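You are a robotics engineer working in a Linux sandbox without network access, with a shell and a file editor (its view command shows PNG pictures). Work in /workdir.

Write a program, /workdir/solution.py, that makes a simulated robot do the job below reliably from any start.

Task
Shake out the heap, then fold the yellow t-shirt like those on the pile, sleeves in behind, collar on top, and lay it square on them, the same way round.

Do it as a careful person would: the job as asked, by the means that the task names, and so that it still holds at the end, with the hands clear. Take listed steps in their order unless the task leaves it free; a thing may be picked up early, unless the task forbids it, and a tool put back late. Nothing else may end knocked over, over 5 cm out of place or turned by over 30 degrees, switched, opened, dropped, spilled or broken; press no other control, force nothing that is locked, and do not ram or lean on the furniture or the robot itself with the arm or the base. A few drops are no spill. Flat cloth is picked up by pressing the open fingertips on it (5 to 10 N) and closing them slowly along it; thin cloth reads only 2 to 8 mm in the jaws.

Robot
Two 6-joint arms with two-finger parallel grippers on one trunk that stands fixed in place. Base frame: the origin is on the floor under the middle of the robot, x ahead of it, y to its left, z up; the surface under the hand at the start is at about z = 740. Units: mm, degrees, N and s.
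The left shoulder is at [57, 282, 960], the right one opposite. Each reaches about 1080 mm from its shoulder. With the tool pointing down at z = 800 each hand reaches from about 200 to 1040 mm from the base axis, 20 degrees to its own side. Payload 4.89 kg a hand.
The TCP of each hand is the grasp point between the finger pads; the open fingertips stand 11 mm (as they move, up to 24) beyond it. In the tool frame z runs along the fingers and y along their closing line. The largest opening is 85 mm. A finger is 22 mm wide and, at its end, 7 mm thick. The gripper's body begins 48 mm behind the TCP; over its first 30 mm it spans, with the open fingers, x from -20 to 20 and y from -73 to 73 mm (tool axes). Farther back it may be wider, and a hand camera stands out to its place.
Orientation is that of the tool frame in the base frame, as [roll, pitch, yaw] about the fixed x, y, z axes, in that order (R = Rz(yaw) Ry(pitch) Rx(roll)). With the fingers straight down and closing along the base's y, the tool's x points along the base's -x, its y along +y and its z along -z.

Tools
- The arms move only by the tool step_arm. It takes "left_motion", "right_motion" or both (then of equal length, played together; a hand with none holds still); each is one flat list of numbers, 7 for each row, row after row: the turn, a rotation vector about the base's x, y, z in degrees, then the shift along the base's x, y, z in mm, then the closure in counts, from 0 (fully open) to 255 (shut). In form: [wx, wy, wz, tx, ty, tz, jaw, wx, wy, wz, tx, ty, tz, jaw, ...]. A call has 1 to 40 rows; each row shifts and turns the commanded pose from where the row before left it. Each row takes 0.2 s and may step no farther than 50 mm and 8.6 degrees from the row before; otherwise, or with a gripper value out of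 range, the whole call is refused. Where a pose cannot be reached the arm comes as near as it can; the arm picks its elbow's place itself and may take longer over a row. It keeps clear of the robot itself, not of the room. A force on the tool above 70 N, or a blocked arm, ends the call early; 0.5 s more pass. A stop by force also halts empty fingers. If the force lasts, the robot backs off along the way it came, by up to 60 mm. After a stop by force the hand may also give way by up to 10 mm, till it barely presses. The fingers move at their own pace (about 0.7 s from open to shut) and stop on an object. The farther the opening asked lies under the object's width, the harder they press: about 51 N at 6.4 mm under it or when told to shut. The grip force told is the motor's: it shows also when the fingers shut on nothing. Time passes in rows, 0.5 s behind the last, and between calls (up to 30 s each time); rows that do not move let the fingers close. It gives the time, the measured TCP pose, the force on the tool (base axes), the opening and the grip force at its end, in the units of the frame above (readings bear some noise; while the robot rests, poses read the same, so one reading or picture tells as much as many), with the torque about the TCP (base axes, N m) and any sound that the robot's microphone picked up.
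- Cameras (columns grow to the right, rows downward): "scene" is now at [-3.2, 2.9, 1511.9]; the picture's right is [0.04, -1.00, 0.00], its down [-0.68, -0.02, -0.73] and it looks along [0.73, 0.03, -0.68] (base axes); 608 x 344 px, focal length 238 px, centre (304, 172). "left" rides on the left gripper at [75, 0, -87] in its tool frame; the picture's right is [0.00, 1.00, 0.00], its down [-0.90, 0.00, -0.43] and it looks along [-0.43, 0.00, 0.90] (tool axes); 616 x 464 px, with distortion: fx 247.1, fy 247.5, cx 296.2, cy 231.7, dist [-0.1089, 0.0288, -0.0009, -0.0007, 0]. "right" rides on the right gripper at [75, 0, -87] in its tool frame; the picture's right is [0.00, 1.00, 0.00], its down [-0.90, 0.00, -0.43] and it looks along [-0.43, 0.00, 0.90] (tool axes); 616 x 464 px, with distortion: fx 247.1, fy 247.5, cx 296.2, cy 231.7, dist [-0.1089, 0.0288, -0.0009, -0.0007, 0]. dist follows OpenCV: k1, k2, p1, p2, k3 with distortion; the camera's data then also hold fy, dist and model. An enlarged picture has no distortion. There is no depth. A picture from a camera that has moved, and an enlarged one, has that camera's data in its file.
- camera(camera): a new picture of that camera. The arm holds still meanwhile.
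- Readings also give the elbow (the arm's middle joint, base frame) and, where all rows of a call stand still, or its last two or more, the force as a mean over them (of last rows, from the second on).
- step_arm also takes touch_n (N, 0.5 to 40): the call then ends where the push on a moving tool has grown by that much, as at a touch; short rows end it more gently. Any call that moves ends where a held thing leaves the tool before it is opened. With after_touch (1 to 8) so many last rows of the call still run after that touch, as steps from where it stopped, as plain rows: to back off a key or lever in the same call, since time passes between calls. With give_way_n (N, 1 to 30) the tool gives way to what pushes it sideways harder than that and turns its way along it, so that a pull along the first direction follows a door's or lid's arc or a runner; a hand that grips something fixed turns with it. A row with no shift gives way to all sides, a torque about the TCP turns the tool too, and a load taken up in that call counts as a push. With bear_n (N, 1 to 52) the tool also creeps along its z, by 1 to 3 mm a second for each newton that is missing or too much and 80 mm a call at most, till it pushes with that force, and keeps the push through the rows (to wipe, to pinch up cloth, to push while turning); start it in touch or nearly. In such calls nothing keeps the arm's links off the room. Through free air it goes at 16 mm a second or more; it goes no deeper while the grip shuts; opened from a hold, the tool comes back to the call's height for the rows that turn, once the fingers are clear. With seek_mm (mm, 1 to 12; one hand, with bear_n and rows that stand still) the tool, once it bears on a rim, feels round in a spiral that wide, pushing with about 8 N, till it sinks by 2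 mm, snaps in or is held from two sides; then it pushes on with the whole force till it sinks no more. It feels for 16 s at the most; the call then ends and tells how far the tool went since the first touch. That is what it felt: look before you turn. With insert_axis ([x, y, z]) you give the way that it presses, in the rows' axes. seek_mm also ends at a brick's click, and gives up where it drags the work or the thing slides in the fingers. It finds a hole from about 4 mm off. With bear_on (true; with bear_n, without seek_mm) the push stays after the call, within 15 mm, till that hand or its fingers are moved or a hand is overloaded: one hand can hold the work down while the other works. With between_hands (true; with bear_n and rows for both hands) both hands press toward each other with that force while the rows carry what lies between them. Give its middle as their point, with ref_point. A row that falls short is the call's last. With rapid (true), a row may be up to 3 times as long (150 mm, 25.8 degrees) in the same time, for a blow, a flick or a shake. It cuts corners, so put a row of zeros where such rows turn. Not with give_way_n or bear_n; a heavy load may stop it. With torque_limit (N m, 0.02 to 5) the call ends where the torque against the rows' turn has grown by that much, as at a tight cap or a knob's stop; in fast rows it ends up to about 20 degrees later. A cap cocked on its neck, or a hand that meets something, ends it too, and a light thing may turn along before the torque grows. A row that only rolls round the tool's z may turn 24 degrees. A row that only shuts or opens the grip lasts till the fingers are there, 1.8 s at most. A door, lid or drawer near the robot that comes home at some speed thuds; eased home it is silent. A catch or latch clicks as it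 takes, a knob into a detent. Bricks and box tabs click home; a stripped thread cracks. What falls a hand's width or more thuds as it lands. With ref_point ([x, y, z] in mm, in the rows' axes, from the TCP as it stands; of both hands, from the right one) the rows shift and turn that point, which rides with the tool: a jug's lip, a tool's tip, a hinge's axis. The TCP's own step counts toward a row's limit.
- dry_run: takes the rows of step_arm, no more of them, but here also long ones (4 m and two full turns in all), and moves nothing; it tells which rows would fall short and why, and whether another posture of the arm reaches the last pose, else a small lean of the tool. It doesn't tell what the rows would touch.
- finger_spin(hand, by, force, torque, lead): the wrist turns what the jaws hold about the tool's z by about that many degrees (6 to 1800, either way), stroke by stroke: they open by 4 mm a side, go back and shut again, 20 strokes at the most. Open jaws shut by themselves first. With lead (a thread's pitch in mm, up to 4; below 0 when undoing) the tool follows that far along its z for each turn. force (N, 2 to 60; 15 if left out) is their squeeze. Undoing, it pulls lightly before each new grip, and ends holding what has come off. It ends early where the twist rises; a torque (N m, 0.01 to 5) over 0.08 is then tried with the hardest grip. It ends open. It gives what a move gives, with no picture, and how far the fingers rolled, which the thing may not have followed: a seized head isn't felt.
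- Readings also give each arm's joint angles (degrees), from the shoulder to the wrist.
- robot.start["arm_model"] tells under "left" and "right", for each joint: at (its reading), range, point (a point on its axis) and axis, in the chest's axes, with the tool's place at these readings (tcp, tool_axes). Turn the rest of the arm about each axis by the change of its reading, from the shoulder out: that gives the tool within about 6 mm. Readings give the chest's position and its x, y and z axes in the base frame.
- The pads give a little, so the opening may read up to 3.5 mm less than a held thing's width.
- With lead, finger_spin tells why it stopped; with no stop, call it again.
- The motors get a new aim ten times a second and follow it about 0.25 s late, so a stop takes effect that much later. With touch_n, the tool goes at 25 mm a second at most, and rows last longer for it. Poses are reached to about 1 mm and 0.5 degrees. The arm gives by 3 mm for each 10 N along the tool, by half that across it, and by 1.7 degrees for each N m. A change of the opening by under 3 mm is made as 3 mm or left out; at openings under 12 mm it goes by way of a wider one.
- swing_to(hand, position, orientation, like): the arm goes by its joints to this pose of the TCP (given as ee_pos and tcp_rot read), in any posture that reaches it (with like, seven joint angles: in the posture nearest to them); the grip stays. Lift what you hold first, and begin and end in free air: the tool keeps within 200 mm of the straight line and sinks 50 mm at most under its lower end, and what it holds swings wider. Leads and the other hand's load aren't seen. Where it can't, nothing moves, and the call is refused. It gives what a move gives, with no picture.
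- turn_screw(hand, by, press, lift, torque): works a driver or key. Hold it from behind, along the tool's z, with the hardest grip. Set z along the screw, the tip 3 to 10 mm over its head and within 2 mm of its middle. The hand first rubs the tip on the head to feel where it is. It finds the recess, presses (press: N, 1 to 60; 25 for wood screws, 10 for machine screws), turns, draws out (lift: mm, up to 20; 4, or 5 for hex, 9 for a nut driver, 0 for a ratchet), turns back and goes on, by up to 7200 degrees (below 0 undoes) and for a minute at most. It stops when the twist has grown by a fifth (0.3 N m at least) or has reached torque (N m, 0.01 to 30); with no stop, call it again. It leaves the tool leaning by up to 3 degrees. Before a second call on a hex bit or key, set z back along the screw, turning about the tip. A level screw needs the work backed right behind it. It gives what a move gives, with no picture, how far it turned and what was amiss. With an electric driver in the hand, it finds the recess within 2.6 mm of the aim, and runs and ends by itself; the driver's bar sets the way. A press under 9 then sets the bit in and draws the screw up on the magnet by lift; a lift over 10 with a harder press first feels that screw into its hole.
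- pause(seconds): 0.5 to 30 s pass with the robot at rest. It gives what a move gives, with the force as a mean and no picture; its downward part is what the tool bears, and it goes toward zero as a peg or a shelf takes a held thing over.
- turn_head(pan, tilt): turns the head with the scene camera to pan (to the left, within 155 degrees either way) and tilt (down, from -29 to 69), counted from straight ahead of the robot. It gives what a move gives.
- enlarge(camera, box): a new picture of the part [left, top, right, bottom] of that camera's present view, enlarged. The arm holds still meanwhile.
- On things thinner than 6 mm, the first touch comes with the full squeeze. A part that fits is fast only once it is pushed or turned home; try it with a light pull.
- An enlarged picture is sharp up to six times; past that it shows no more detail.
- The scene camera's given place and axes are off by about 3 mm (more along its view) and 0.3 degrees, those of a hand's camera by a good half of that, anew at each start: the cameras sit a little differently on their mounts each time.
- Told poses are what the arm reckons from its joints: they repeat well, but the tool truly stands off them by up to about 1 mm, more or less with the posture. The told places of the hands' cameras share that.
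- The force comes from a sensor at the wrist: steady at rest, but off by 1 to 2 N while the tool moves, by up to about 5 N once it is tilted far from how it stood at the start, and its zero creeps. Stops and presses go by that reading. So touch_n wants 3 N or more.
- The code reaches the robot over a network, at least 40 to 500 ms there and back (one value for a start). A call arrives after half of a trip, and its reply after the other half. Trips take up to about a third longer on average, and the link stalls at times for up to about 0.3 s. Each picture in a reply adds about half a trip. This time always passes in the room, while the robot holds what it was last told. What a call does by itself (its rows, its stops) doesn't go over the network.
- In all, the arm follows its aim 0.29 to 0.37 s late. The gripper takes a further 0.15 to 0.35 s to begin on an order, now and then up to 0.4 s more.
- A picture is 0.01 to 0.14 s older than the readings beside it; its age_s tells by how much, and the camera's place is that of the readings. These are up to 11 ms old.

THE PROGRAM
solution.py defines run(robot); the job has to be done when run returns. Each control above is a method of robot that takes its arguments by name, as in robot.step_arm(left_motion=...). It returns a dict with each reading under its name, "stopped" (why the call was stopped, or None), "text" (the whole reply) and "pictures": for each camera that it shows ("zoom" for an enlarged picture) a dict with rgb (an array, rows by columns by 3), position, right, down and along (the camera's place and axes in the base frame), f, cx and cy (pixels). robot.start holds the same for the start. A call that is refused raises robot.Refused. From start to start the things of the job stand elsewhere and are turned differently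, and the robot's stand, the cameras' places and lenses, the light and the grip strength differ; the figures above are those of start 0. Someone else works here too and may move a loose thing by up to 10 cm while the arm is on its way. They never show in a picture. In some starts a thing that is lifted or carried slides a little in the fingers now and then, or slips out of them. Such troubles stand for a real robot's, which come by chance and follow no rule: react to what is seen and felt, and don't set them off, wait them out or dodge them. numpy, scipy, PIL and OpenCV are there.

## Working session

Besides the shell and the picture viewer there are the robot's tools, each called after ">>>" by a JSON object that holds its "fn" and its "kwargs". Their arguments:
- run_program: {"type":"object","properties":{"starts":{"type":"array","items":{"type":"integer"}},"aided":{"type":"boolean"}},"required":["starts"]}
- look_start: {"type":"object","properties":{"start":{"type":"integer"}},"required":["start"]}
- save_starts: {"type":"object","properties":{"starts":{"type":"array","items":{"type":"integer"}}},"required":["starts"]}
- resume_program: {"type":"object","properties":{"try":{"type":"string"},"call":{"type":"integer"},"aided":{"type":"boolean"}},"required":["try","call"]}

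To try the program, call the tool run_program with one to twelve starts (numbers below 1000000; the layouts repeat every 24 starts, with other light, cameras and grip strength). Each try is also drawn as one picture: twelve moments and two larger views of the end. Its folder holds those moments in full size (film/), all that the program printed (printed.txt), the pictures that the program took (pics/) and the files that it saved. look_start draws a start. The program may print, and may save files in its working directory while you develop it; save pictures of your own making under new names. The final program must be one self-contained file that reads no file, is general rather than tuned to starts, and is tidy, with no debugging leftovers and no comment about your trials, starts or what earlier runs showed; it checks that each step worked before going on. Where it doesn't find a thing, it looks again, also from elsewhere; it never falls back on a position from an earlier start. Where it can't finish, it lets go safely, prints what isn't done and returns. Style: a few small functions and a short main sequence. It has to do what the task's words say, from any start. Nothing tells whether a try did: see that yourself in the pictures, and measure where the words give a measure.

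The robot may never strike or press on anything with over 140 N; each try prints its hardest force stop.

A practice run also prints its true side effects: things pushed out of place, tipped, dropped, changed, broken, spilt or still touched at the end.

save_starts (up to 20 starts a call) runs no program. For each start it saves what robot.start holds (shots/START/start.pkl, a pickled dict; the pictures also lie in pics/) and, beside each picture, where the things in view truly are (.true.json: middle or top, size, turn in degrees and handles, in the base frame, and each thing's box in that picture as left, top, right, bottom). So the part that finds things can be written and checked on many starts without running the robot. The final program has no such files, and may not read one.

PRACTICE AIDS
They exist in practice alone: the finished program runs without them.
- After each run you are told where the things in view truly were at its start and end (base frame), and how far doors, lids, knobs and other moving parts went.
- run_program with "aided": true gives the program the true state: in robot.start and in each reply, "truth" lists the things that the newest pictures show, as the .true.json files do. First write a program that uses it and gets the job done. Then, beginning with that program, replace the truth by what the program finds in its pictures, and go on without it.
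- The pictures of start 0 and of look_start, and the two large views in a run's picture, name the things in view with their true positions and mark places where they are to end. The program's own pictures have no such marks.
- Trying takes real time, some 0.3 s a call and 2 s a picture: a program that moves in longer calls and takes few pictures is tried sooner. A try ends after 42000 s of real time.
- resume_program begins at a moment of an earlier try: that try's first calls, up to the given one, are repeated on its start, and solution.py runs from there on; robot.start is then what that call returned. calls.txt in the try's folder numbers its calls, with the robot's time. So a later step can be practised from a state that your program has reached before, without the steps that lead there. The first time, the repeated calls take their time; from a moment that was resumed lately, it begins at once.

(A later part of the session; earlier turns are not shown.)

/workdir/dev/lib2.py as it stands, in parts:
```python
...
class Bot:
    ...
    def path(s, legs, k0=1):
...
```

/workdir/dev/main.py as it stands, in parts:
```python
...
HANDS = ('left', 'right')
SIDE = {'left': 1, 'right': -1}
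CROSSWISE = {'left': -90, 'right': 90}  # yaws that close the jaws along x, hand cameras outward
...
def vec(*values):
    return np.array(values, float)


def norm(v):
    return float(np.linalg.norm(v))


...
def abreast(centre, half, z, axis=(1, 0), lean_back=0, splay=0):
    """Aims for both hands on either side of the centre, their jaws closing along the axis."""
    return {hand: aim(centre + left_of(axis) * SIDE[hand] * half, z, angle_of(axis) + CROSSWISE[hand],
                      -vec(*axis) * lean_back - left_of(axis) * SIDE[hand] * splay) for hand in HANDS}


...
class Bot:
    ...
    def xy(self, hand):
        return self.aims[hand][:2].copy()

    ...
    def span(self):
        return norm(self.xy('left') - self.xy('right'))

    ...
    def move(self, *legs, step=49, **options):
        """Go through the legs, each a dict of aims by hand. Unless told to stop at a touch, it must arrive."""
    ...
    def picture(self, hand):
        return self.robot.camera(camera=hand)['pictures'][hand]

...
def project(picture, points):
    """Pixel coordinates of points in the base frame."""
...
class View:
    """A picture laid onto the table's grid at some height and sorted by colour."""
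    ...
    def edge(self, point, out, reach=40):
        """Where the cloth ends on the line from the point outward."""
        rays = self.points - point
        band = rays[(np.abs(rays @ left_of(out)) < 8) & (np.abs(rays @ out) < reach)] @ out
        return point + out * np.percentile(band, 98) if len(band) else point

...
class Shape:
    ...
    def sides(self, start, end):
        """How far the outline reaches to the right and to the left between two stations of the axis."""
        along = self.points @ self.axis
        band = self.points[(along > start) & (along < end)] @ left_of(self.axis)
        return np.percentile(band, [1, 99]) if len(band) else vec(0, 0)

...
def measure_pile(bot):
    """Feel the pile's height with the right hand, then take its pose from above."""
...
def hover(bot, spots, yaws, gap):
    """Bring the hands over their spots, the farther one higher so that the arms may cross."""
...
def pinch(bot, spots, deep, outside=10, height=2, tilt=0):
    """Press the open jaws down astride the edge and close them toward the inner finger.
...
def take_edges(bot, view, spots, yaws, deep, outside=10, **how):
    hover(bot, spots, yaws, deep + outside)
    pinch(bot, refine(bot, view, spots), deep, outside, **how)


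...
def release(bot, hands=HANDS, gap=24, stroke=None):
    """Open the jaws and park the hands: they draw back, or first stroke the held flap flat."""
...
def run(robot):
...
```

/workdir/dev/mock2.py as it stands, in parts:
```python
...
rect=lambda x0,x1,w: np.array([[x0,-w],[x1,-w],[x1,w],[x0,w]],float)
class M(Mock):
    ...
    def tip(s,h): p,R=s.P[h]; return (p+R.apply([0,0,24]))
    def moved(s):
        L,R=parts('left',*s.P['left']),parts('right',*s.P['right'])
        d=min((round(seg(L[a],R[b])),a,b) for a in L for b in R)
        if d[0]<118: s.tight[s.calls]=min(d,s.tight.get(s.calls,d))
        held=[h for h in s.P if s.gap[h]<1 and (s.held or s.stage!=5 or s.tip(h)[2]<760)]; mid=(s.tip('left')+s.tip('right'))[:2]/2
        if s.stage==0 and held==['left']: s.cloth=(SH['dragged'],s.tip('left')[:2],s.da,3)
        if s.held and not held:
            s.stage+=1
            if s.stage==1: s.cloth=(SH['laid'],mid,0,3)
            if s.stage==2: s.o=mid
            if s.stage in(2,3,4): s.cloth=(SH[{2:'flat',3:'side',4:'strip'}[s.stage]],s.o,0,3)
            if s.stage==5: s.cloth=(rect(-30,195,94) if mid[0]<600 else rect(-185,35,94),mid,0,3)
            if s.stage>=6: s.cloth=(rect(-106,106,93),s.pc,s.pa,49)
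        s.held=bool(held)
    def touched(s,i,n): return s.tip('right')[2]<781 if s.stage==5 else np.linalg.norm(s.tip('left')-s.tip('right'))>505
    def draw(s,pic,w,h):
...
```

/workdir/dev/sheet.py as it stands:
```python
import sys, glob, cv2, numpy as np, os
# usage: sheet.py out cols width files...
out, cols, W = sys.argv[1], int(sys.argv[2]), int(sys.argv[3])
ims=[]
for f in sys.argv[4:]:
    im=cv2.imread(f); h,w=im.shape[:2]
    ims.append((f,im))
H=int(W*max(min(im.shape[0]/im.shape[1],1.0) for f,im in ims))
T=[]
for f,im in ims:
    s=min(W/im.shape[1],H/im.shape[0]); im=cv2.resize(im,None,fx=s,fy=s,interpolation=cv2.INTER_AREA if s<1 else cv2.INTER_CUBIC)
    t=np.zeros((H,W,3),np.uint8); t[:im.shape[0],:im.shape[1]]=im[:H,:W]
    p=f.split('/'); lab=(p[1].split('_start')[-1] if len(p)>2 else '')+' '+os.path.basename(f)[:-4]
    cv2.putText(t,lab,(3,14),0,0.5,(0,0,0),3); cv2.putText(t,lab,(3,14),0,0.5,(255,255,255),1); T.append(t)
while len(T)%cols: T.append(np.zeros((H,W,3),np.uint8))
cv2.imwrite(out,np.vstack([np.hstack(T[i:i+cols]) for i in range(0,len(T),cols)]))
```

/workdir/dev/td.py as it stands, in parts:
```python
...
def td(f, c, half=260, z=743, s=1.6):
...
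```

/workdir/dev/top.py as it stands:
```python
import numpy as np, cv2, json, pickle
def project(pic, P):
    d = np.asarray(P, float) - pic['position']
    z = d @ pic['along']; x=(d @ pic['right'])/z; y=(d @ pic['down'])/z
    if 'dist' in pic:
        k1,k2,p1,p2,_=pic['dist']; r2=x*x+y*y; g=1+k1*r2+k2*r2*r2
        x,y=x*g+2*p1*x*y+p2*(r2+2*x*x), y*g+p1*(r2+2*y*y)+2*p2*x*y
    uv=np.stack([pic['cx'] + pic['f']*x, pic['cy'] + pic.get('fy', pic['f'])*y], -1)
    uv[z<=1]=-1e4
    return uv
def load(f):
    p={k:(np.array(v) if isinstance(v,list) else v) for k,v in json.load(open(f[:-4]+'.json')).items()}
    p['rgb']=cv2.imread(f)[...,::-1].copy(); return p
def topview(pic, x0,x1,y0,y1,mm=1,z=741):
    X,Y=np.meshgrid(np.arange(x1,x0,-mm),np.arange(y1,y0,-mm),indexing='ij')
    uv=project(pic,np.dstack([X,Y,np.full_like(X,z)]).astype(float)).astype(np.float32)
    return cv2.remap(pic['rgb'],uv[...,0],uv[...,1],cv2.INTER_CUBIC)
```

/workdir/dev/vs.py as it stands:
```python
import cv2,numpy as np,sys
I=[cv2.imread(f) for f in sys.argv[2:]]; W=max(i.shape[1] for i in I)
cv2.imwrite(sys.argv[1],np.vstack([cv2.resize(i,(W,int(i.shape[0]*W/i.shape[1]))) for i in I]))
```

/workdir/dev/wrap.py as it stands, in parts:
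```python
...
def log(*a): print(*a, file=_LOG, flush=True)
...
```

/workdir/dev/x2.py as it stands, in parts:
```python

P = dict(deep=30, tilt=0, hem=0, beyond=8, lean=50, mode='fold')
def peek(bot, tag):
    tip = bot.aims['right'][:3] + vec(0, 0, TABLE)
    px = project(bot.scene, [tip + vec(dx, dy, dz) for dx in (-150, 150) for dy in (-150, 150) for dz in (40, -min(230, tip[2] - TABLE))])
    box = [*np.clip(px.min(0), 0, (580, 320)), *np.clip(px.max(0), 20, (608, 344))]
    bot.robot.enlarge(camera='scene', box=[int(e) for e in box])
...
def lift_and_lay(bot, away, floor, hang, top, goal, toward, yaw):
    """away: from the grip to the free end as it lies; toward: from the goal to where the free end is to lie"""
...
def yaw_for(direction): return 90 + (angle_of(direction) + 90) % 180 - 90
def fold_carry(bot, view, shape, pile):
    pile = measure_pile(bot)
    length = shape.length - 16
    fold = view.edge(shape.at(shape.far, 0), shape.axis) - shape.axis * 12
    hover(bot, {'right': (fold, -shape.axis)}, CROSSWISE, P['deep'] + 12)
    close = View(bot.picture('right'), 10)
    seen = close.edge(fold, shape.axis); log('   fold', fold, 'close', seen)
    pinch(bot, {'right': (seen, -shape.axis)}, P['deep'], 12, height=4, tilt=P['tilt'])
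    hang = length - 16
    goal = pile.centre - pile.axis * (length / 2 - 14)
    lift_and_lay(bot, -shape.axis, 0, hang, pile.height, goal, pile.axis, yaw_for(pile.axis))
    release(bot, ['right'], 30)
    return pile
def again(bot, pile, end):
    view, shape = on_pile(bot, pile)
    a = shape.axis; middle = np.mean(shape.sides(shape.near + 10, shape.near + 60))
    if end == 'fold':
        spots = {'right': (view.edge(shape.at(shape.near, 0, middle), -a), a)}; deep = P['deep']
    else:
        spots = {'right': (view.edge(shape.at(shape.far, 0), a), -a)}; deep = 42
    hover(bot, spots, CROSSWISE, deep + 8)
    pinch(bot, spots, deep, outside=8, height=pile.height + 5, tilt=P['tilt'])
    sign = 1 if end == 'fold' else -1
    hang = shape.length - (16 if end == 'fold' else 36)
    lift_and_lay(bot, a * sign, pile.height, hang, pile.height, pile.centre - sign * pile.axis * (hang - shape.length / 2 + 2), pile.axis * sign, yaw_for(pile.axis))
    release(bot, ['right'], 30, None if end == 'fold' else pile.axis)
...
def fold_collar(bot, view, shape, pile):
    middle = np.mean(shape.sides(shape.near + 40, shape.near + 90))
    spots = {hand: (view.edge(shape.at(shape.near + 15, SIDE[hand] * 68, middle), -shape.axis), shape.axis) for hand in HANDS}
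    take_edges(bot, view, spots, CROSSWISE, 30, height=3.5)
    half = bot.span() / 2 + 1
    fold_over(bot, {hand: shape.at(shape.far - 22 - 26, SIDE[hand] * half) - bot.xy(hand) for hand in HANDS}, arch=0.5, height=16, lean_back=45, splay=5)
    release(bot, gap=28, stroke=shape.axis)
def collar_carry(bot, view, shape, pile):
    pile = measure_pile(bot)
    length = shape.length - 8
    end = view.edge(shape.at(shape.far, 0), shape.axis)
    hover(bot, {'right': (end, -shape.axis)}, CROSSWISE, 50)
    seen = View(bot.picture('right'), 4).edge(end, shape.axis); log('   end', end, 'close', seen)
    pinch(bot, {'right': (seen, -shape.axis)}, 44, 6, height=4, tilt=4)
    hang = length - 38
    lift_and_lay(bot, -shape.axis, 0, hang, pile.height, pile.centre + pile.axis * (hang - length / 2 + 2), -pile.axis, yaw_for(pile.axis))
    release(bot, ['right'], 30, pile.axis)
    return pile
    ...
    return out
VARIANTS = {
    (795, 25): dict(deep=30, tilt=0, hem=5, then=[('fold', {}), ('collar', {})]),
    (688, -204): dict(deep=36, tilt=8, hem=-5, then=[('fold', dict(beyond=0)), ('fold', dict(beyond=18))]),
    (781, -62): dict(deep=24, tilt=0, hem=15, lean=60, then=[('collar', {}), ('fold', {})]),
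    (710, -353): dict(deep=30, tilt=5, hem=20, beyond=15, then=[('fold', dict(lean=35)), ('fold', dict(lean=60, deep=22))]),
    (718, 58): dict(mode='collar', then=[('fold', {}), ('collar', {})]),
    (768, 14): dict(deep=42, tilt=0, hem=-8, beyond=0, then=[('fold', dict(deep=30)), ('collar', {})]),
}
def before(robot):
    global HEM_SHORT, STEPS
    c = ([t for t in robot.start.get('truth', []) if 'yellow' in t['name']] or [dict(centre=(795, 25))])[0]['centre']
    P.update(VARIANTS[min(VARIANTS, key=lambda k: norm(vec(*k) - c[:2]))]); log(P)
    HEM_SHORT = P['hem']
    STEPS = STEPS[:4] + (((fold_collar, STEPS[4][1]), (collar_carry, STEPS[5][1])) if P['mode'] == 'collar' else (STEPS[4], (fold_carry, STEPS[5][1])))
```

View /workdir/dev/s.png

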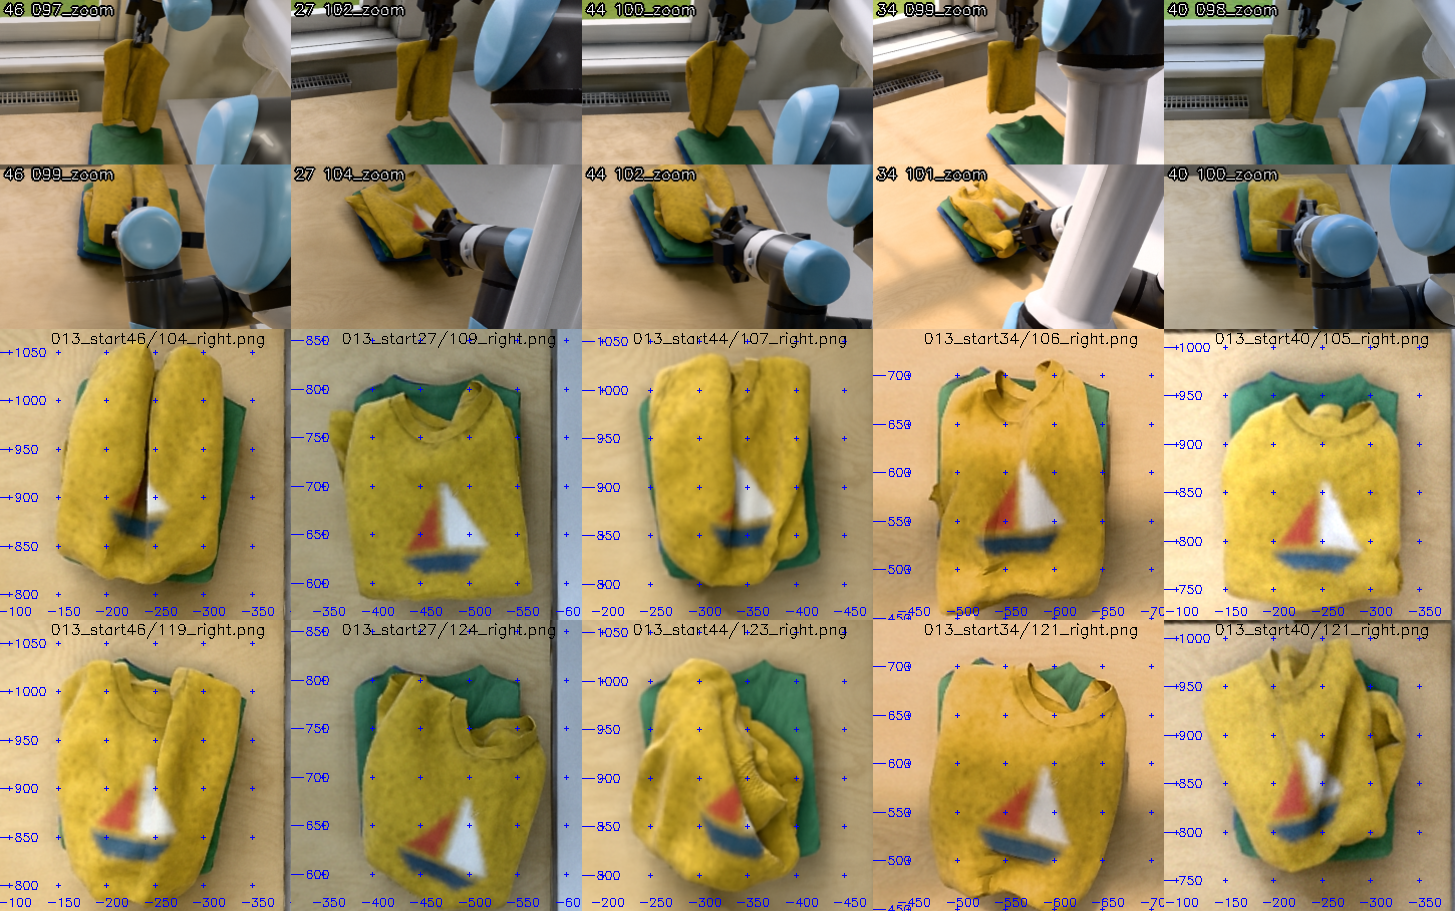

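```bash
cd /workdir; python3 - <<'E'
s=open('dev/x2.py').read()
a=s.index("def fold_carry"); b=s.index("def again")
s=s[:a]+'''def neck_turn(bot, view, shape, pile):
    pile = measure_pile(bot)
    a = shape.axis; middle = np.mean(shape.sides(shape.near + 40, shape.near + 90))
    neck = view.edge(shape.at(shape.near + 20, 0, middle), -a)
    hover(bot, {'right': (neck, a)}, CROSSWISE, P['deep'] + 4)
    seen = View(bot.picture('right'), 2).edge(neck, -a); log('   neck', neck, 'close', seen)
    pinch(bot, {'right': (seen, a)}, P['deep'], 4, tilt=P['tilt'])
    hang = 176
    lift_and_lay(bot, a, 0, hang, pile.height, pile.centre + pile.axis * (hang - 107), -pile.axis, yaw_for(pile.axis))
    release(bot, ['right'], 30, pile.axis)
    return pile
def turn_over(bot, view, shape, pile):
    axis, deep = shape.axis, HEM_SHORT + 26
    middle = np.mean(shape.sides(shape.near + 30, shape.near + 70))
    take_edges(bot, view, {hand: (shape.at(shape.near, SIDE[hand] * 56, middle), axis) for hand in HANDS}, CROSSWISE, deep, outside=3, tilt=P['tilt'])
    grip, half, hang = (bot.xy('left') + bot.xy('right')) / 2, bot.span() / 2 + 2, shape.length - deep - 8
    def at(forward, up, lean_back=0): return abreast(grip + axis * forward * hang, half, up * hang, axis, lean_back, 3)
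    bot.move(at(0.04, 0.2), at(0.2, 0.5), at(0.6, 0.9), at(0.8, 1.15))
    peek(bot, 'two')
    bot.move(at(1.0, 0.9), at(1.75, 0.25, 45), at(1.95, 0.09, 45))
    release(bot, gap=28, stroke=axis)
'''+s[b:]
s=s.replace("SIDE[hand] * 68, middle), -shape.axis), shape.axis) for hand in HANDS}\n    take_edges(bot, view, spots, CROSSWISE, 30, height=3.5)","SIDE[hand] * 66, middle), -shape.axis), shape.axis) for hand in HANDS}\n    take_edges(bot, view, spots, CROSSWISE, P['sdeep'], outside=5, tilt=6)")
s=s.replace("shape.far - 22 - 26","shape.far - P['sdeep'] - P['hem']").replace("arch=0.5,","arch=P['arch'],")
s=s.replace("pinch(bot, {'right': (seen, -shape.axis)}, 44, 6, height=4, tilt=4)\n    hang = length - 38","pinch(bot, {'right': (seen, -shape.axis)}, P['cdeep'], 6, height=3, tilt=6)\n    hang = length - P['cdeep'] + 6")
s=s.replace("hover(bot, {'right': (end, -shape.axis)}, CROSSWISE, 50)","hover(bot, {'right': (end, -shape.axis)}, CROSSWISE, P['cdeep'] + 6)")
a=s.index("VARIANTS = {"); 
s=s[:a]+'''VARIANTS = {
    (795, 25): dict(mode='neck', deep=45, tilt=10, hem=35, then=[]),
    (688, -204): dict(mode='neck', deep=48, tilt=13, hem=24, then=[]),
    (781, -62): dict(mode='turn', tilt=13, hem=20, cdeep=46, then=[]),
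    (710, -353): dict(mode='turn', tilt=13, hem=26, cdeep=56, then=[]),
    (718, 58): dict(mode='collar', sdeep=34, hem=15, arch=0.5, cdeep=48, then=[]),
    (768, 14): dict(mode='collar', sdeep=42, hem=10, arch=0.35, cdeep=56, then=[]),
}
def before(robot):
    global HEM_SHORT, STEPS
    c = ([t for t in robot.start.get('truth', []) if 'yellow' in t['name']] or [dict(centre=(795, 25))])[0]['centre']
    P.update(VARIANTS[min(VARIANTS, key=lambda k: norm(vec(*k) - c[:2]))]); log(P)
    HEM_SHORT = P['hem']; strip, packet = STEPS[4][1], STEPS[5][1]
    STEPS = STEPS[:4] + dict(collar=((fold_collar, strip), (collar_carry, packet)), neck=((fold_hem, strip), (neck_turn, packet)),
                             turn=((fold_hem, strip), (turn_over, packet), (collar_carry, packet)))[P['mode']]
'''
s=s.replace("beyond=8, lean=50","beyond=12, lean=45")
open('dev/x3.py','w').write(s)
m=open('dev/mock2.py').read()
m=m.replace("if s.stage>=6: s.cloth=(rect(-106,106,93),s.pc,s.pa,49)","if s.stage>=6: s.cloth=(rect(-106,106,93),s.pc,s.pa,49) if s.tip('right')[1]<s.pc[1]+100 else (rect(-175,37,93),mid,0,3)")
m=m.replace("(s.held or s.stage!=5 or s.tip(h)[2]<760)","(s.held or s.stage<5 or s.tip(h)[2]<760)").replace("<781 if s.stage==5 else","<781 if s.stage>=5 else")
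open('dev/mock2.py','w').write(m)
E
cat dev/main.py dev/wrap.py dev/x3.py > solution.py; for s in 22 3 10 16 5 20; do python3 dev/mock2.py $s; done; tail -32 /tmp/log.txt | cut -c1-130
```

```text
  REACH call 38 {'left': (0, array([419., 160., 782.]), 603, {'j1': 25, 'sh': 44, 'el': 150, 'j5': 101, 'j6': -72})}
  REACH call 39 {'left': (0, array([397., 163., 809.]), 624, {'j1': 25, 'sh': 29, 'el': 153, 'j5': 100, 'j6': -71})}
The shirt lies folded on the pile.
22 t 113 calls 55 cpu 2 stage 6 tight {}
The shirt lies folded on the pile.
3 t 112 calls 55 cpu 2 stage 6 tight {}
The shirt lies folded on the pile.
10 t 128 calls 62 cpu 3 stage 7 tight {40: (112, 'tool', 'tool'), 41: (112, 'tool', 'tool'), 42: (112, 'tool', 'tool'), 43: (116, 'tool', 'tool')}
The shirt lies folded on the pile.
16 t 113 calls 55 cpu 2 stage 6 tight {}
The shirt lies folded on the pile.
5 t 114 calls 55 cpu 3 stage 6 tight {25: (117, 'fore', 'tool')}
The shirt lies folded on the pile.
20 t 128 calls 62 cpu 3 stage 7 tight {40: (112, 'tool', 'tool'), 41: (112, 'tool', 'tool'), 42: (112, 'tool', 'tool'), 43: (116, 'tool', 'tool')}
STEP turn_over True
hover[4] t=84.0 w=2 | l [394, 66, 85, -90, 0, 0, 49] lean[0, 0] d[0.0, -0.0, 0.0] F[0.0, 0.0, 0.0] gap 48.99999999999999 gf 0.1 | 
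   shift [-2.  0.]
   shift [-2.  0.]
pinch[3] t=85.4 w=2 | l [408, 66, 5, -90, 13, 0, 49] lean[13, 0] d[-0.0, -0.0, 0.0] F[0.0, 0.0, 0.0] gap 48.99999999999999 gf 0.1 
pinch[9] t=88.0 w=2 | l [432, 66, 3, -90, 23, 0, 0] lean[23, 0] d[0.0, -0.0, 0.0] F[0.0, 0.0, 0.0] gap 3.0 gf 0.1 | r [432, -46, 3
turn_over[10] t=90.8 w=3 | l [569, 68, 197, -90, 0, -3, 0] lean[0, -3] d[-0.1, 0.0, -0.0] F[0.0, 0.0, 0.0] gap 3.0 gf 0.1 | r [569
turn_over[12] t=94.0 w=3 | l [765, 68, 15, -90, -45, -3, 0] lean[-31, -10] d[0.1, -0.0, 0.0] F[0.0, 0.0, 0.0] gap 3.0 gf 0.1 | r [
release[1] t=95.0 w=3 | l [766, 68, 21, -90, -45, -3, 28] lean[-31, -10] d[0.0, 0.0, -0.0] F[0.0, 0.0, 0.0] gap 28.000000000000004
release[8] t=97.4 w=3 | l [430, 470, 260, 0, 0, 0, 28] lean[0, 0] d[0.0, 0.0, 0.0] F[0.0, 0.0, 0.0] gap 28.000000000000004 gf 0.1 
   SHAPE ang 0.1 near 588 far 803 mid 9 length 215 width 188 span 184 fill 0.98
STEP collar_carry True
   pile [ 909.4 -329. ] ang 5.7 216x183 h 40.0
measure_pile[6] t=99.4 w=3 | r [909, -329, 85, 90, 0, 0, 0] lean[0, 0] d[0.0, 0.1, 0.0] F[0.0, 0.0, 0.0] gap 3.0 gf 0.1
measure_pile[16] t=102.0 w=3 | r [909, -329, 5, 90, 0, 0, 0] lean[0, 0] d[0.0, 0.0, 35.0] F[0.0, 0.0, 0.0] gap 3.0 gf 0.1  !! touc
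measure_pile[1] t=103.0 w=3 | r [909, -329, 101, 90, 0, 0, 0] lean[0, 0] d[0.0, 0.0, 0.0] F[0.0, 0.0, 0.0] gap 3.0 gf 0.1
from_above[2] t=104.2 w=3 | r [909, -299, 300, 90, 0, 0, 0] lean[4, 1] d[-0.0, -0.0, -0.0] F[0.0, 0.0, 0.0] gap 3.0 gf 0.1
   pile [ 912.3 -328.5] ang 6.3 217x179 h 41.0
measure_pile[5] t=106.0 w=3 | r [430, -470, 260, 0, 0, 0, 0] lean[0, 0] d[0.0, 0.0, 0.0] F[0.0, 0.0, 0.0] gap 3.0 gf 0.1
hover[6] t=108.0 w=3 | r [796, 10, 130, 90, 0, 0, 52] lean[0, 0] d[-0.0, -0.0, 0.0] F[0.0, 0.0, 0.0] gap 52.00000000000001 gf 0.1
   end [802.00277098  10.15695408] close [802.00247203  10.15695352]
pinch[4] t=109.6 w=3 | r [782, 10, 2, 90, -6, 0, 52] lean[-6, 0] d[-0.0, -0.0, 0.0] F[0.0, 0.0, 0.0] gap 52.00000000000001 gf 0.1
pinch[9] t=112.2 w=3 | r [756, 10, 4, 90, -11, 0, 0] lean[-11, 0] d[0.0, 0.0, -0.0] F[0.0, 0.0, 0.0] gap 3.0 gf 0.1
lift_and_lay[9] t=114.8 w=3 | r [614, 10, 243, 90, 0, 0, 0] lean[0, 0] d[-0.0, -0.0, -0.0] F[0.0, 0.0, 0.0] gap 3.0 gf 0.1
lift_and_lay[9] t=117.4 w=3 | r [799, -341, 243, 96, 0, 0, 0] lean[0, 0] d[0.0, 0.1, 0.1] F[0.0, 0.0, 0.0] gap 3.0 gf 0.1
lift_and_lay[1] t=118.4 w=3 | r [800, -341, 222, 96, 0, 0, 0] lean[0, 0] d[0.0, 0.0, -0.0] F[0.0, 0.0, 0.0] gap 3.0 gf 0.1
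lift_and_lay[8] t=120.8 w=3 | r [977, -321, 57, 96, -45, -5, 0] lean[4, 0] d[-0.0, 0.0, 0.1] F[0.0, 0.0, 0.0] gap 3.0 gf 0.1
release[1] t=121.8 w=3 | r [977, -321, 58, 96, -45, -5, 30] lean[4, 0] d[-0.0, 0.0, -0.0] F[0.0, 0.0, 0.0] gap 29.999999999999996 
release[9] t=124.4 w=3 | r [430, -470, 260, 0, 0, 0, 30] lean[0, 0] d[0.0, 0.0, 0.0] F[0.0, 0.0, 0.0] gap 29.999999999999996 gf 0.
from_above[5] t=126.2 w=3 | r [912, -299, 300, 90, 0, 0, 30] lean[5, 1] d[-0.0, -0.1, -0.0] F[0.0, 0.0, 0.0] gap 29.99999999999999
   SHAPE ang 5.9 near 766 far 982 mid -421 length 216 width 190 span 186 fill 0.97
run[5] t=128.0 w=3 | r [430, -470, 260, 0, 0, 0, 30] lean[0, 0] d[0.0, 0.0, 0.0] F[0.0, 0.0, 0.0] gap 29.999999999999996 gf 0.1
```

>>> {"fn": "run_program", "kwargs": {"starts": [46,27,44,34,29,40], "aided": true}}

```text
start 46: the program ran to its end; ended at 131 s after 86 calls; force stops 0; side effects: none; picture: runs/014_start46/film.png
truly, at the start (base frame, mm): yellow t-shirt middle [795.0, 25.0, 762.0], its own corners (two of the hem, then the upper outer ends) [[749.0, -5.0, 743.0], [798.0, 31.0, 742.0], [836.0, -32.0, 741.0], [735.0, 133.0, 742.0]], the middle of its top edge [836.0, 66.0, 742.0], 22% lying open
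truly, at the end (base frame, mm): yellow t-shirt middle [899.0, -239.0, 802.0], its own corners (two of the hem, then the upper outer ends) [[997.0, -216.0, 792.0], [985.0, -288.0, 790.0], [918.0, -183.0, 808.0], [903.0, -288.0, 801.0]], the middle of its top edge [980.0, -254.0, 789.0], 23% lying open
truly, parts that move: table lamp switch slides from 0 (shut) to 2 (open) mm: -0 at the start, -0 to -0 on the way, -0 at the end
The shirt lies folded on the pile.

start 27: the program ran to its end; ended at 169 s after 86 calls; force stops 0; side effects: none; picture: runs/014_start27/film.png
truly, at the start (base frame, mm): yellow t-shirt middle [688.0, -204.0, 762.0], its own corners (two of the hem, then the upper outer ends) [[633.0, -214.0, 743.0], [693.0, -200.0, 742.0], [703.0, -273.0, 741.0], [676.0, -82.0, 742.0]], the middle of its top edge [741.0, -182.0, 742.0], 22% lying open; folded green t-shirt middle [711.0, -467.0, 771.0], turned -89.0 degrees; folded blue t-shirt middle [721.0, -463.0, 750.0], turned -92.0 degrees
truly, at the end (base frame, mm): yellow t-shirt middle [713.0, -468.0, 800.0], its own corners (two of the hem, then the upper outer ends) [[782.0, -414.0, 799.0], [798.0, -510.0, 800.0], [721.0, -410.0, 799.0], [733.0, -514.0, 807.0]], the middle of its top edge [801.0, -476.0, 810.0], 23% lying open; folded green t-shirt middle [711.0, -467.0, 771.0], turned -89.0 degrees; folded blue t-shirt middle [721.0, -463.0, 750.0], turned -92.0 degrees
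truly, parts that move: table lamp switch slides from 0 (shut) to 2 (open) mm: -0 at the start, -0 to -0 on the way, -0 at the end
The shirt lies folded on the pile.

start 44: the program ran to its end; ended at 171 s after 98 calls; force stops 0; side effects: none; picture: runs/014_start44/film.png
truly, at the start (base frame, mm): yellow t-shirt middle [781.0, -62.0, 762.0], its own corners (two of the hem, then the upper outer ends) [[726.0, -63.0, 743.0], [788.0, -58.0, 742.0], [787.0, -132.0, 741.0], [788.0, 61.0, 742.0]], the middle of its top edge [838.0, -48.0, 742.0], 22% lying open
truly, at the end (base frame, mm): yellow t-shirt middle [880.0, -336.0, 795.0], its own corners (two of the hem, then the upper outer ends) [[998.0, -283.0, 814.0], [997.0, -345.0, 816.0], [853.0, -273.0, 791.0], [861.0, -384.0, 798.0]], the middle of its top edge [984.0, -318.0, 794.0], 27% lying open
truly, parts that move: table lamp switch slides from 0 (shut) to 2 (open) mm: -0 at the start, -0 to -0 on the way, -0 at the end
The shirt lies folded on the pile.

start 34: the program ran to its end; ended at 176 s after 98 calls; force stops 0; side effects: none; picture: runs/014_start34/film.png
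truly, at the start (base frame, mm): yellow t-shirt middle [710.0, -353.0, 762.0], its own corners (two of the hem, then the upper outer ends) [[655.0, -362.0, 743.0], [716.0, -349.0, 742.0], [724.0, -422.0, 741.0], [700.0, -230.0, 742.0]], the middle of its top edge [764.0, -332.0, 742.0], 22% lying open; folded green t-shirt middle [598.0, -563.0, 771.0], turned -92.0 degrees; folded blue t-shirt middle [608.0, -562.0, 750.0], turned -95.0 degrees
truly, at the end (base frame, mm): yellow t-shirt middle [567.0, -568.0, 802.0], its own corners (two of the hem, then the upper outer ends) [[660.0, -531.0, 812.0], [671.0, -604.0, 808.0], [563.0, -539.0, 800.0], [558.0, -603.0, 805.0]], the middle of its top edge [673.0, -568.0, 803.0], 23% lying open; folded green t-shirt middle [598.0, -563.0, 771.0], turned -92.0 degrees; folded blue t-shirt middle [608.0, -562.0, 750.0], turned -95.0 degrees
truly, parts that move: radiator bleed knob turns from 0 (shut) to 180 (open) degrees: -0 at the start, -0 to -0 on the way, -0 at the end
The shirt lies folded on the pile.

start 29: the program ran to its end; ended at 162 s after 86 calls; force stops 0; side effects: none; picture: runs/014_start29/film.png
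truly, at the start (base frame, mm): yellow t-shirt middle [718.0, 58.0, 762.0], its own corners (two of the hem, then the upper outer ends) [[669.0, 32.0, 743.0], [722.0, 64.0, 742.0], [754.0, -2.0, 741.0], [668.0, 170.0, 742.0]], the middle of its top edge [762.0, 95.0, 742.0], 22% lying open; folded green t-shirt middle [859.0, -230.0, 771.0], turned -78.0 degrees; folded blue t-shirt middle [869.0, -217.0, 750.0], turned -80.0 degrees
truly, at the end (base frame, mm): yellow t-shirt middle [836.0, -235.0, 799.0], its own corners (two of the hem, then the upper outer ends) [[939.0, -138.0, 783.0], [960.0, -259.0, 799.0], [843.0, -189.0, 791.0], [823.0, -280.0, 805.0]], the middle of its top edge [934.0, -212.0, 813.0], 25% lying open
truly, parts that move: table lamp switch slides from 0 (shut) to 2 (open) mm: -0 at the start, -0 to -0 on the way, -0 at the end
The shirt lies folded on the pile.

start 40: the program ran to its end; ended at 139 s after 86 calls; force stops 0; side effects: none; picture: runs/014_start40/film.png
truly, at the start (base frame, mm): yellow t-shirt middle [768.0, 14.0, 762.0], its own corners (two of the hem, then the upper outer ends) [[726.0, -22.0, 743.0], [771.0, 20.0, 742.0], [816.0, -37.0, 741.0], [695.0, 113.0, 742.0]], the middle of its top edge [803.0, 60.0, 742.0], 22% lying open; folded green t-shirt middle [869.0, -237.0, 771.0], turned -91.0 degrees
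truly, at the end (base frame, mm): yellow t-shirt middle [839.0, -242.0, 802.0], its own corners (two of the hem, then the upper outer ends) [[910.0, -143.0, 783.0], [963.0, -264.0, 805.0], [839.0, -191.0, 783.0], [865.0, -279.0, 797.0]], the middle of its top edge [941.0, -255.0, 810.0], 24% lying open
truly, parts that move: table lamp switch slides from 0 (shut) to 2 (open) mm: -0 at the start, -0 to -0 on the way, -0 at the end
The shirt lies folded on the pile.
```

```bash
cd /workdir; cat > dev/ends.py <<'E'
import sys,glob,re,json,subprocess,os
# ends.py TRY : last overhead picture of each start, top-down around the pile
t=sys.argv[1]; A=[]
for d in sorted(glob.glob(f'runs/{t}_start*'),key=lambda d:int(d.split('start')[1])):
    s=int(d.split('start')[1]); T=json.load(open(f'shots/{s%24}/pics/000_scene.true.json'))['things']
    g=([x for x in T if 'green' in x['name']] or [dict(centre=[700,-300])])[0]['centre']
    A.append(f"{sorted(glob.glob(d+'/pics/*_right.png'))[int(sys.argv[2]) if len(sys.argv)>2 else -1]},{g[0]},{g[1]}")
subprocess.run(['python3','dev/td.py','dev/s.png','3','150','1.5','795']+A)
E
python3 dev/ends.py 014; for s in 46 27 44 34 29 40; do ls runs/014_start$s/pics | grep png | tail -12 | tr '\n' ' '; echo;  awk '/STEP (neck|turn_o|fold_col)/{f=1} f' runs/014_start$s/log.txt | grep "pinch\[[6-9]\|pinch\[1\|close" | sed 's/lean[^|]*F/F/g' | cut -c1-190; done
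```

```text
066_zoom.png 067_zoom.png 070_left.png 071_right.png 078_zoom.png 079_zoom.png 080_zoom.png 086_right.png 090_right.png 098_zoom.png 100_zoom.png 105_right.png 
   neck [380.18056532 113.55218447] close [387.93605817 113.22129789]
pinch[9] t=113.1 w=1682 | r [433, 111, 3, 88, 18, -1, 0] F[-1.2, -0.1, 4.1] gap 4.1 gf 14.2
069_zoom.png 070_zoom.png 073_left.png 074_right.png 082_zoom.png 083_zoom.png 084_zoom.png 090_right.png 094_right.png 101_zoom.png 104_zoom.png 109_right.png 
   neck [395.94928173  24.54041941] close [395.61293372  24.5662828 ]
pinch[9] t=147.6 w=2053 | r [443, 21, 3, 86, 23, -2, 0] F[-1.7, -0.7, 7.2] gap 4.8 gf 22.2
080_zoom.png 082_left.png 084_right.png 089_zoom.png 094_zoom.png 095_zoom.png 096_zoom.png 102_right.png 105_right.png 113_zoom.png 115_zoom.png 120_right.png 
pinch[9] t=118.1 w=1763 | l [420, 70, 3, -91, 23, 0, 0] F[-0.4, -0.1, 9.2] gap 5.7 gf 11.0 | r [418, -40, 3, 89, 23, 0, 0] F[1.3, -1.2, 8.3] gap 4.6 gf 36.5
   end [808.05055216   9.07017364] close [810.00296394   9.05023522]
pinch[9] t=150.9 w=2175 | r [764, 10, 4, 89, -11, 0, 0] F[-0.5, 1.0, 9.7] gap 4.6 gf 55.7
081_zoom.png 084_left.png 085_right.png 090_zoom.png 095_zoom.png 096_zoom.png 097_zoom.png 103_right.png 107_right.png 115_zoom.png 117_zoom.png 122_right.png 
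pinch[10] t=123.2 w=1867 | l [426, 62, 3, -91, 23, 0, 0] F[1.8, 0.5, 7.7] gap 5.5 gf 35.5 | r [424, -52, 3, 89, 23, 0, 0] F[1.5, -0.7, 10.9] gap 6.5 gf 42.1
   end [826.00446345  -1.23897996] close [827.99998864  -1.24427848]
pinch[10] t=156.0 w=2309 | r [772, -1, 4, 90, -11, 0, 0] F[3.7, 0.1, 8.3] gap 6.5 gf 44.0
068_zoom.png 069_zoom.png 072_left.png 073_right.png 081_zoom.png 082_zoom.png 083_zoom.png 090_right.png 093_right.png 101_zoom.png 103_zoom.png 108_right.png 
pinch[8] t=106.6 w=1614 | l [405, 151, 3, -88, 11, 0, 0] F[-0.8, -0.5, 6.1] gap 1.6 gf 46.7 | r [422, 19, 3, 92, 11, 0, 0] F[0.7, 0.5, 7.7] gap 5.1 gf 22.5
   end [820.1243021  100.92612858] close [821.16270025 101.01370411]
pinch[10] t=139.4 w=2047 | r [773, 97, 4, 95, -11, -1, 0] F[2.6, -1.1, 10.8] gap 3.9 gf 47.1
066_zoom.png 067_zoom.png 070_left.png 071_right.png 079_zoom.png 080_zoom.png 081_zoom.png 088_right.png 091_right.png 099_zoom.png 101_zoom.png 106_right.png 
pinch[9] t=91.7 w=1367 | l [434, 173, 3, -93, 11, -1, 0] F[-0.9, 0.5, 8.3] gap 4.8 gf 44.7 | r [424, 41, 3, 87, 11, -1, 0] F[1.5, 0.3, 8.2] gap 5.5 gf 17.9
   end [835.3806891   73.96796353] close [837.58339047  73.46196133]
pinch[10] t=119.7 w=1721 | r [783, 86, 4, 77, -11, 2, 0] F[2.3, -1.4, 7.3] gap 4.4 gf 27.4
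```

View /workdir/dev/s.png

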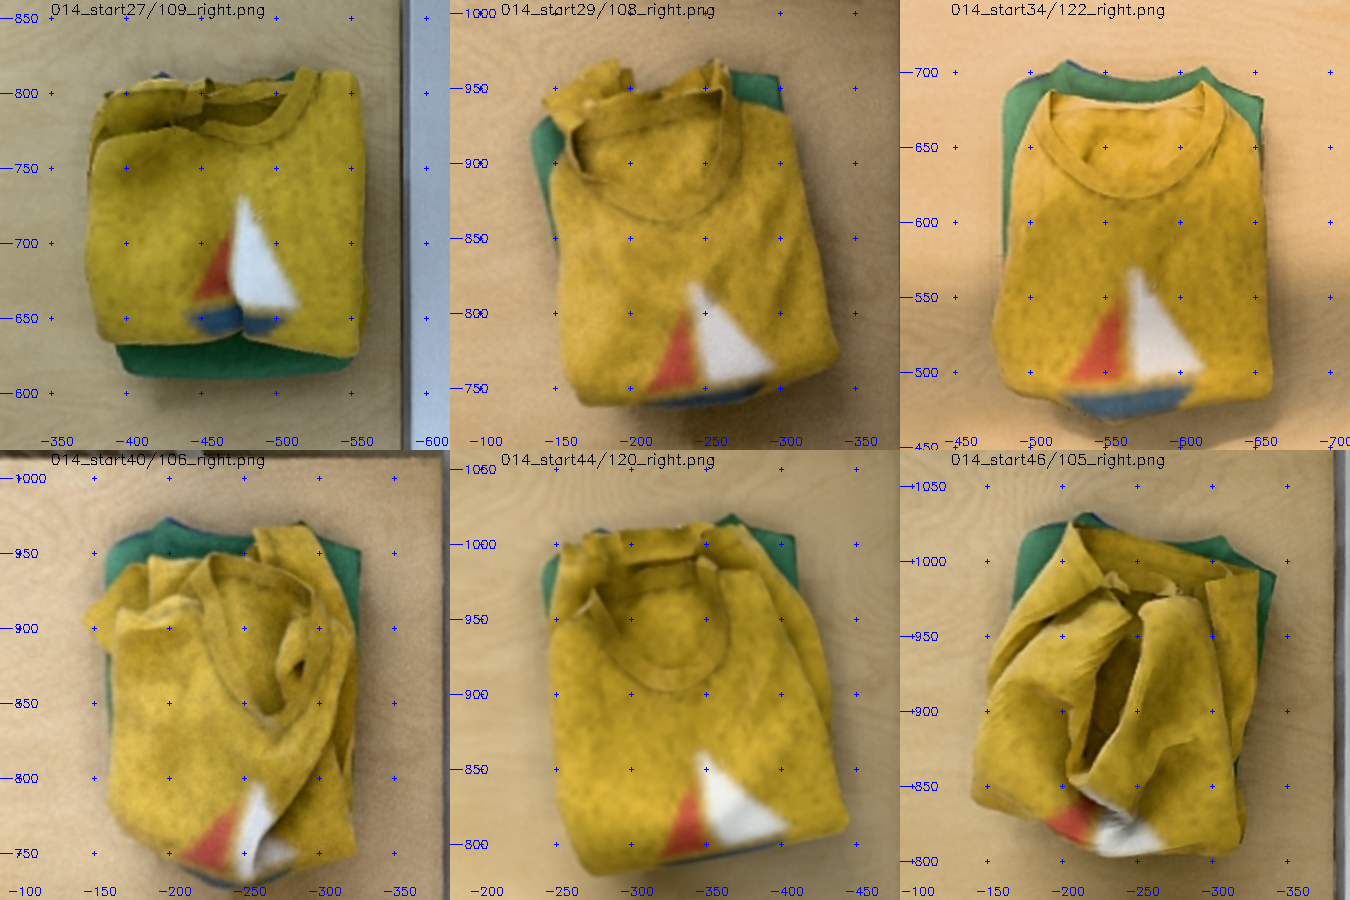

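```bash
cd /workdir; python3 dev/td.py dev/s.png 4 140 1.25 750 runs/014_start44/pics/095_zoom.png,705,10 runs/014_start34/pics/096_zoom.png,720,0 runs/014_start29/pics/082_zoom.png,715,95 runs/014_start40/pics/080_zoom.png,725,95;  python3 dev/sheet.py dev/s2.png 4 350 runs/014_start44/pics/113_zoom.png runs/014_start34/pics/115_zoom.png runs/014_start29/pics/101_zoom.png runs/014_start40/pics/099_zoom.png runs/014_start44/pics/089_zoom.png runs/014_start34/pics/090_zoom.png runs/014_start46/pics/098_zoom.png runs/014_start27/pics/101_zoom.png; python3 dev/vs.py dev/s.png dev/s.png dev/s2.png
```

```text
(no output)
```

View /workdir/dev/s.png

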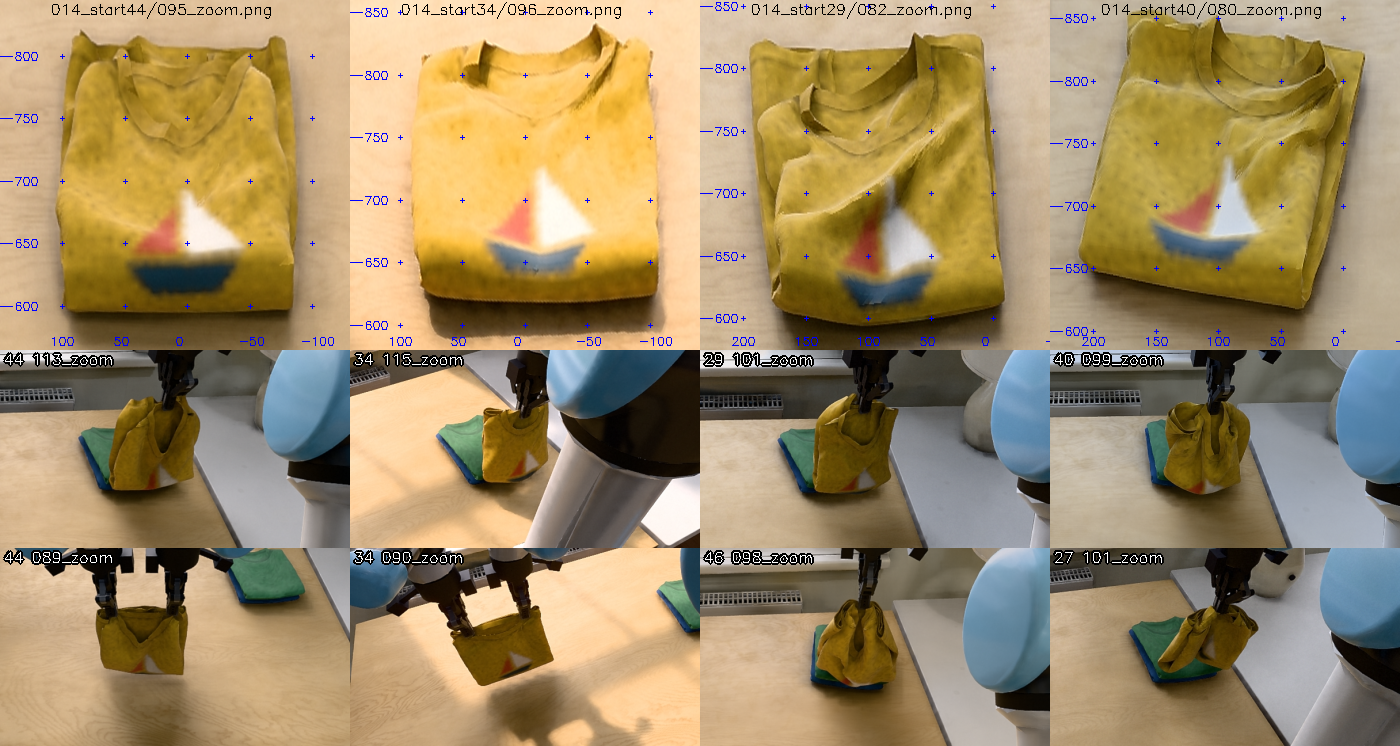

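```bash
cd /workdir; python3 - <<'E'
import json,cv2,numpy as np,sys
sys.path[:0]=['/workdir/dev']
from top import load
import os; os.chdir('/workdir')
from main import project
T=[]
for s in (1,3,4,5,10,15,16,18,20,22,23,14):
    f=f'shots/{s}/pics/000_scene.png'; pic=load(f); th=json.load(open(f[:-4]+'.true.json'))['things']
    g=[t for t in th if 'green' in t['name']]
    if not g: print(s,'no green',[t['name'] for t in th]); continue
    c=g[0]['centre']; u,v=project(pic,c).astype(int); im=cv2.copyMakeBorder(cv2.imread(f),100,100,100,100,0)
    t=cv2.resize(im[v+100-85:v+100+45,u+100-60:u+100+120],None,fx=2,fy=2,interpolation=cv2.INTER_CUBIC); cv2.putText(t,f'{s} {c[:2]} {g[0]["yaw"]+90}',(3,14),0,0.5,(0,0,255),1); T.append(t)
    print(s,[(t['name'],t.get('centre') or t.get('top'),t.get('size')) for t in th if 'shirt' not in t['name']])
while len(T)%4: T.append(T[0]*0)
cv2.imwrite('dev/s.png',np.vstack([np.hstack(T[i:i+4]) for i in range(0,len(T),4)]))
E
```

```text
1 []
3 []
4 []
5 []
10 []
15 []
16 []
18 []
20 []
22 []
23 []
14 []
```

View /workdir/dev/s.png

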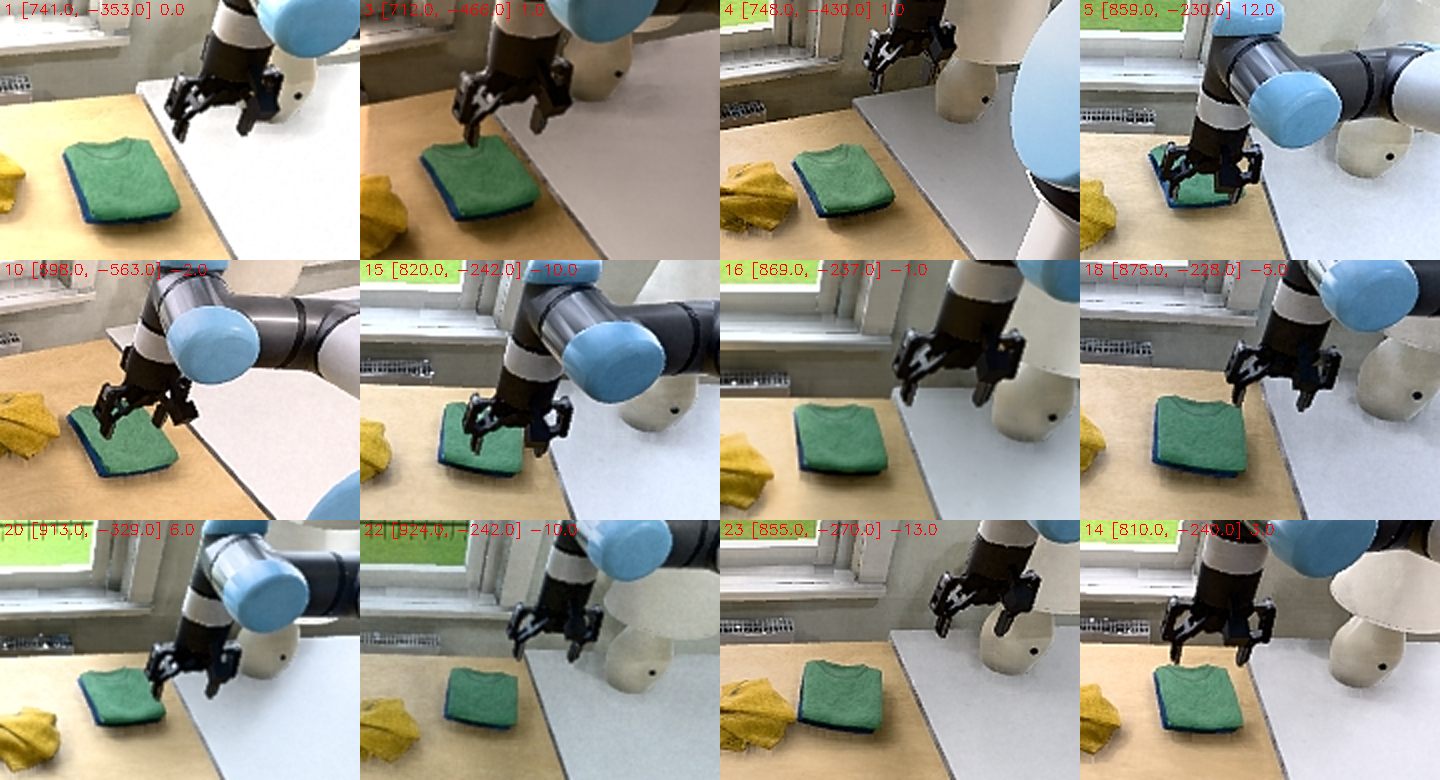

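```bash
cd /workdir; python3 dev/td.py dev/s.png 3 200 1.2 740 runs/014_start46/pics/086_right.png,950,-400 runs/014_start46/pics/080_zoom.png,950,-400 runs/014_start46/pics/000_right.png,700,-400 runs/014_start27/pics/090_right.png,750,-600 runs/014_start34/pics/103_right.png,650,-700 runs/014_start44/pics/102_right.png,950,-480; python3 - <<'E'
import json
for f in ('086_right','080_zoom','000_right'): print(json.load(open(f'/workdir/runs/014_start46/pics/{f}.json'))['position'] if 'position' in json.load(open(f'/workdir/runs/014_start46/pics/{f}.json')) else json.load(open(f'/workdir/runs/014_start46/pics/{f}.json')))
E
```

```text
[898.2, -281.3, 1147.9]
[-4.5, -5.4, 1509.6]
[456.0, -180.2, 1140.4]
```

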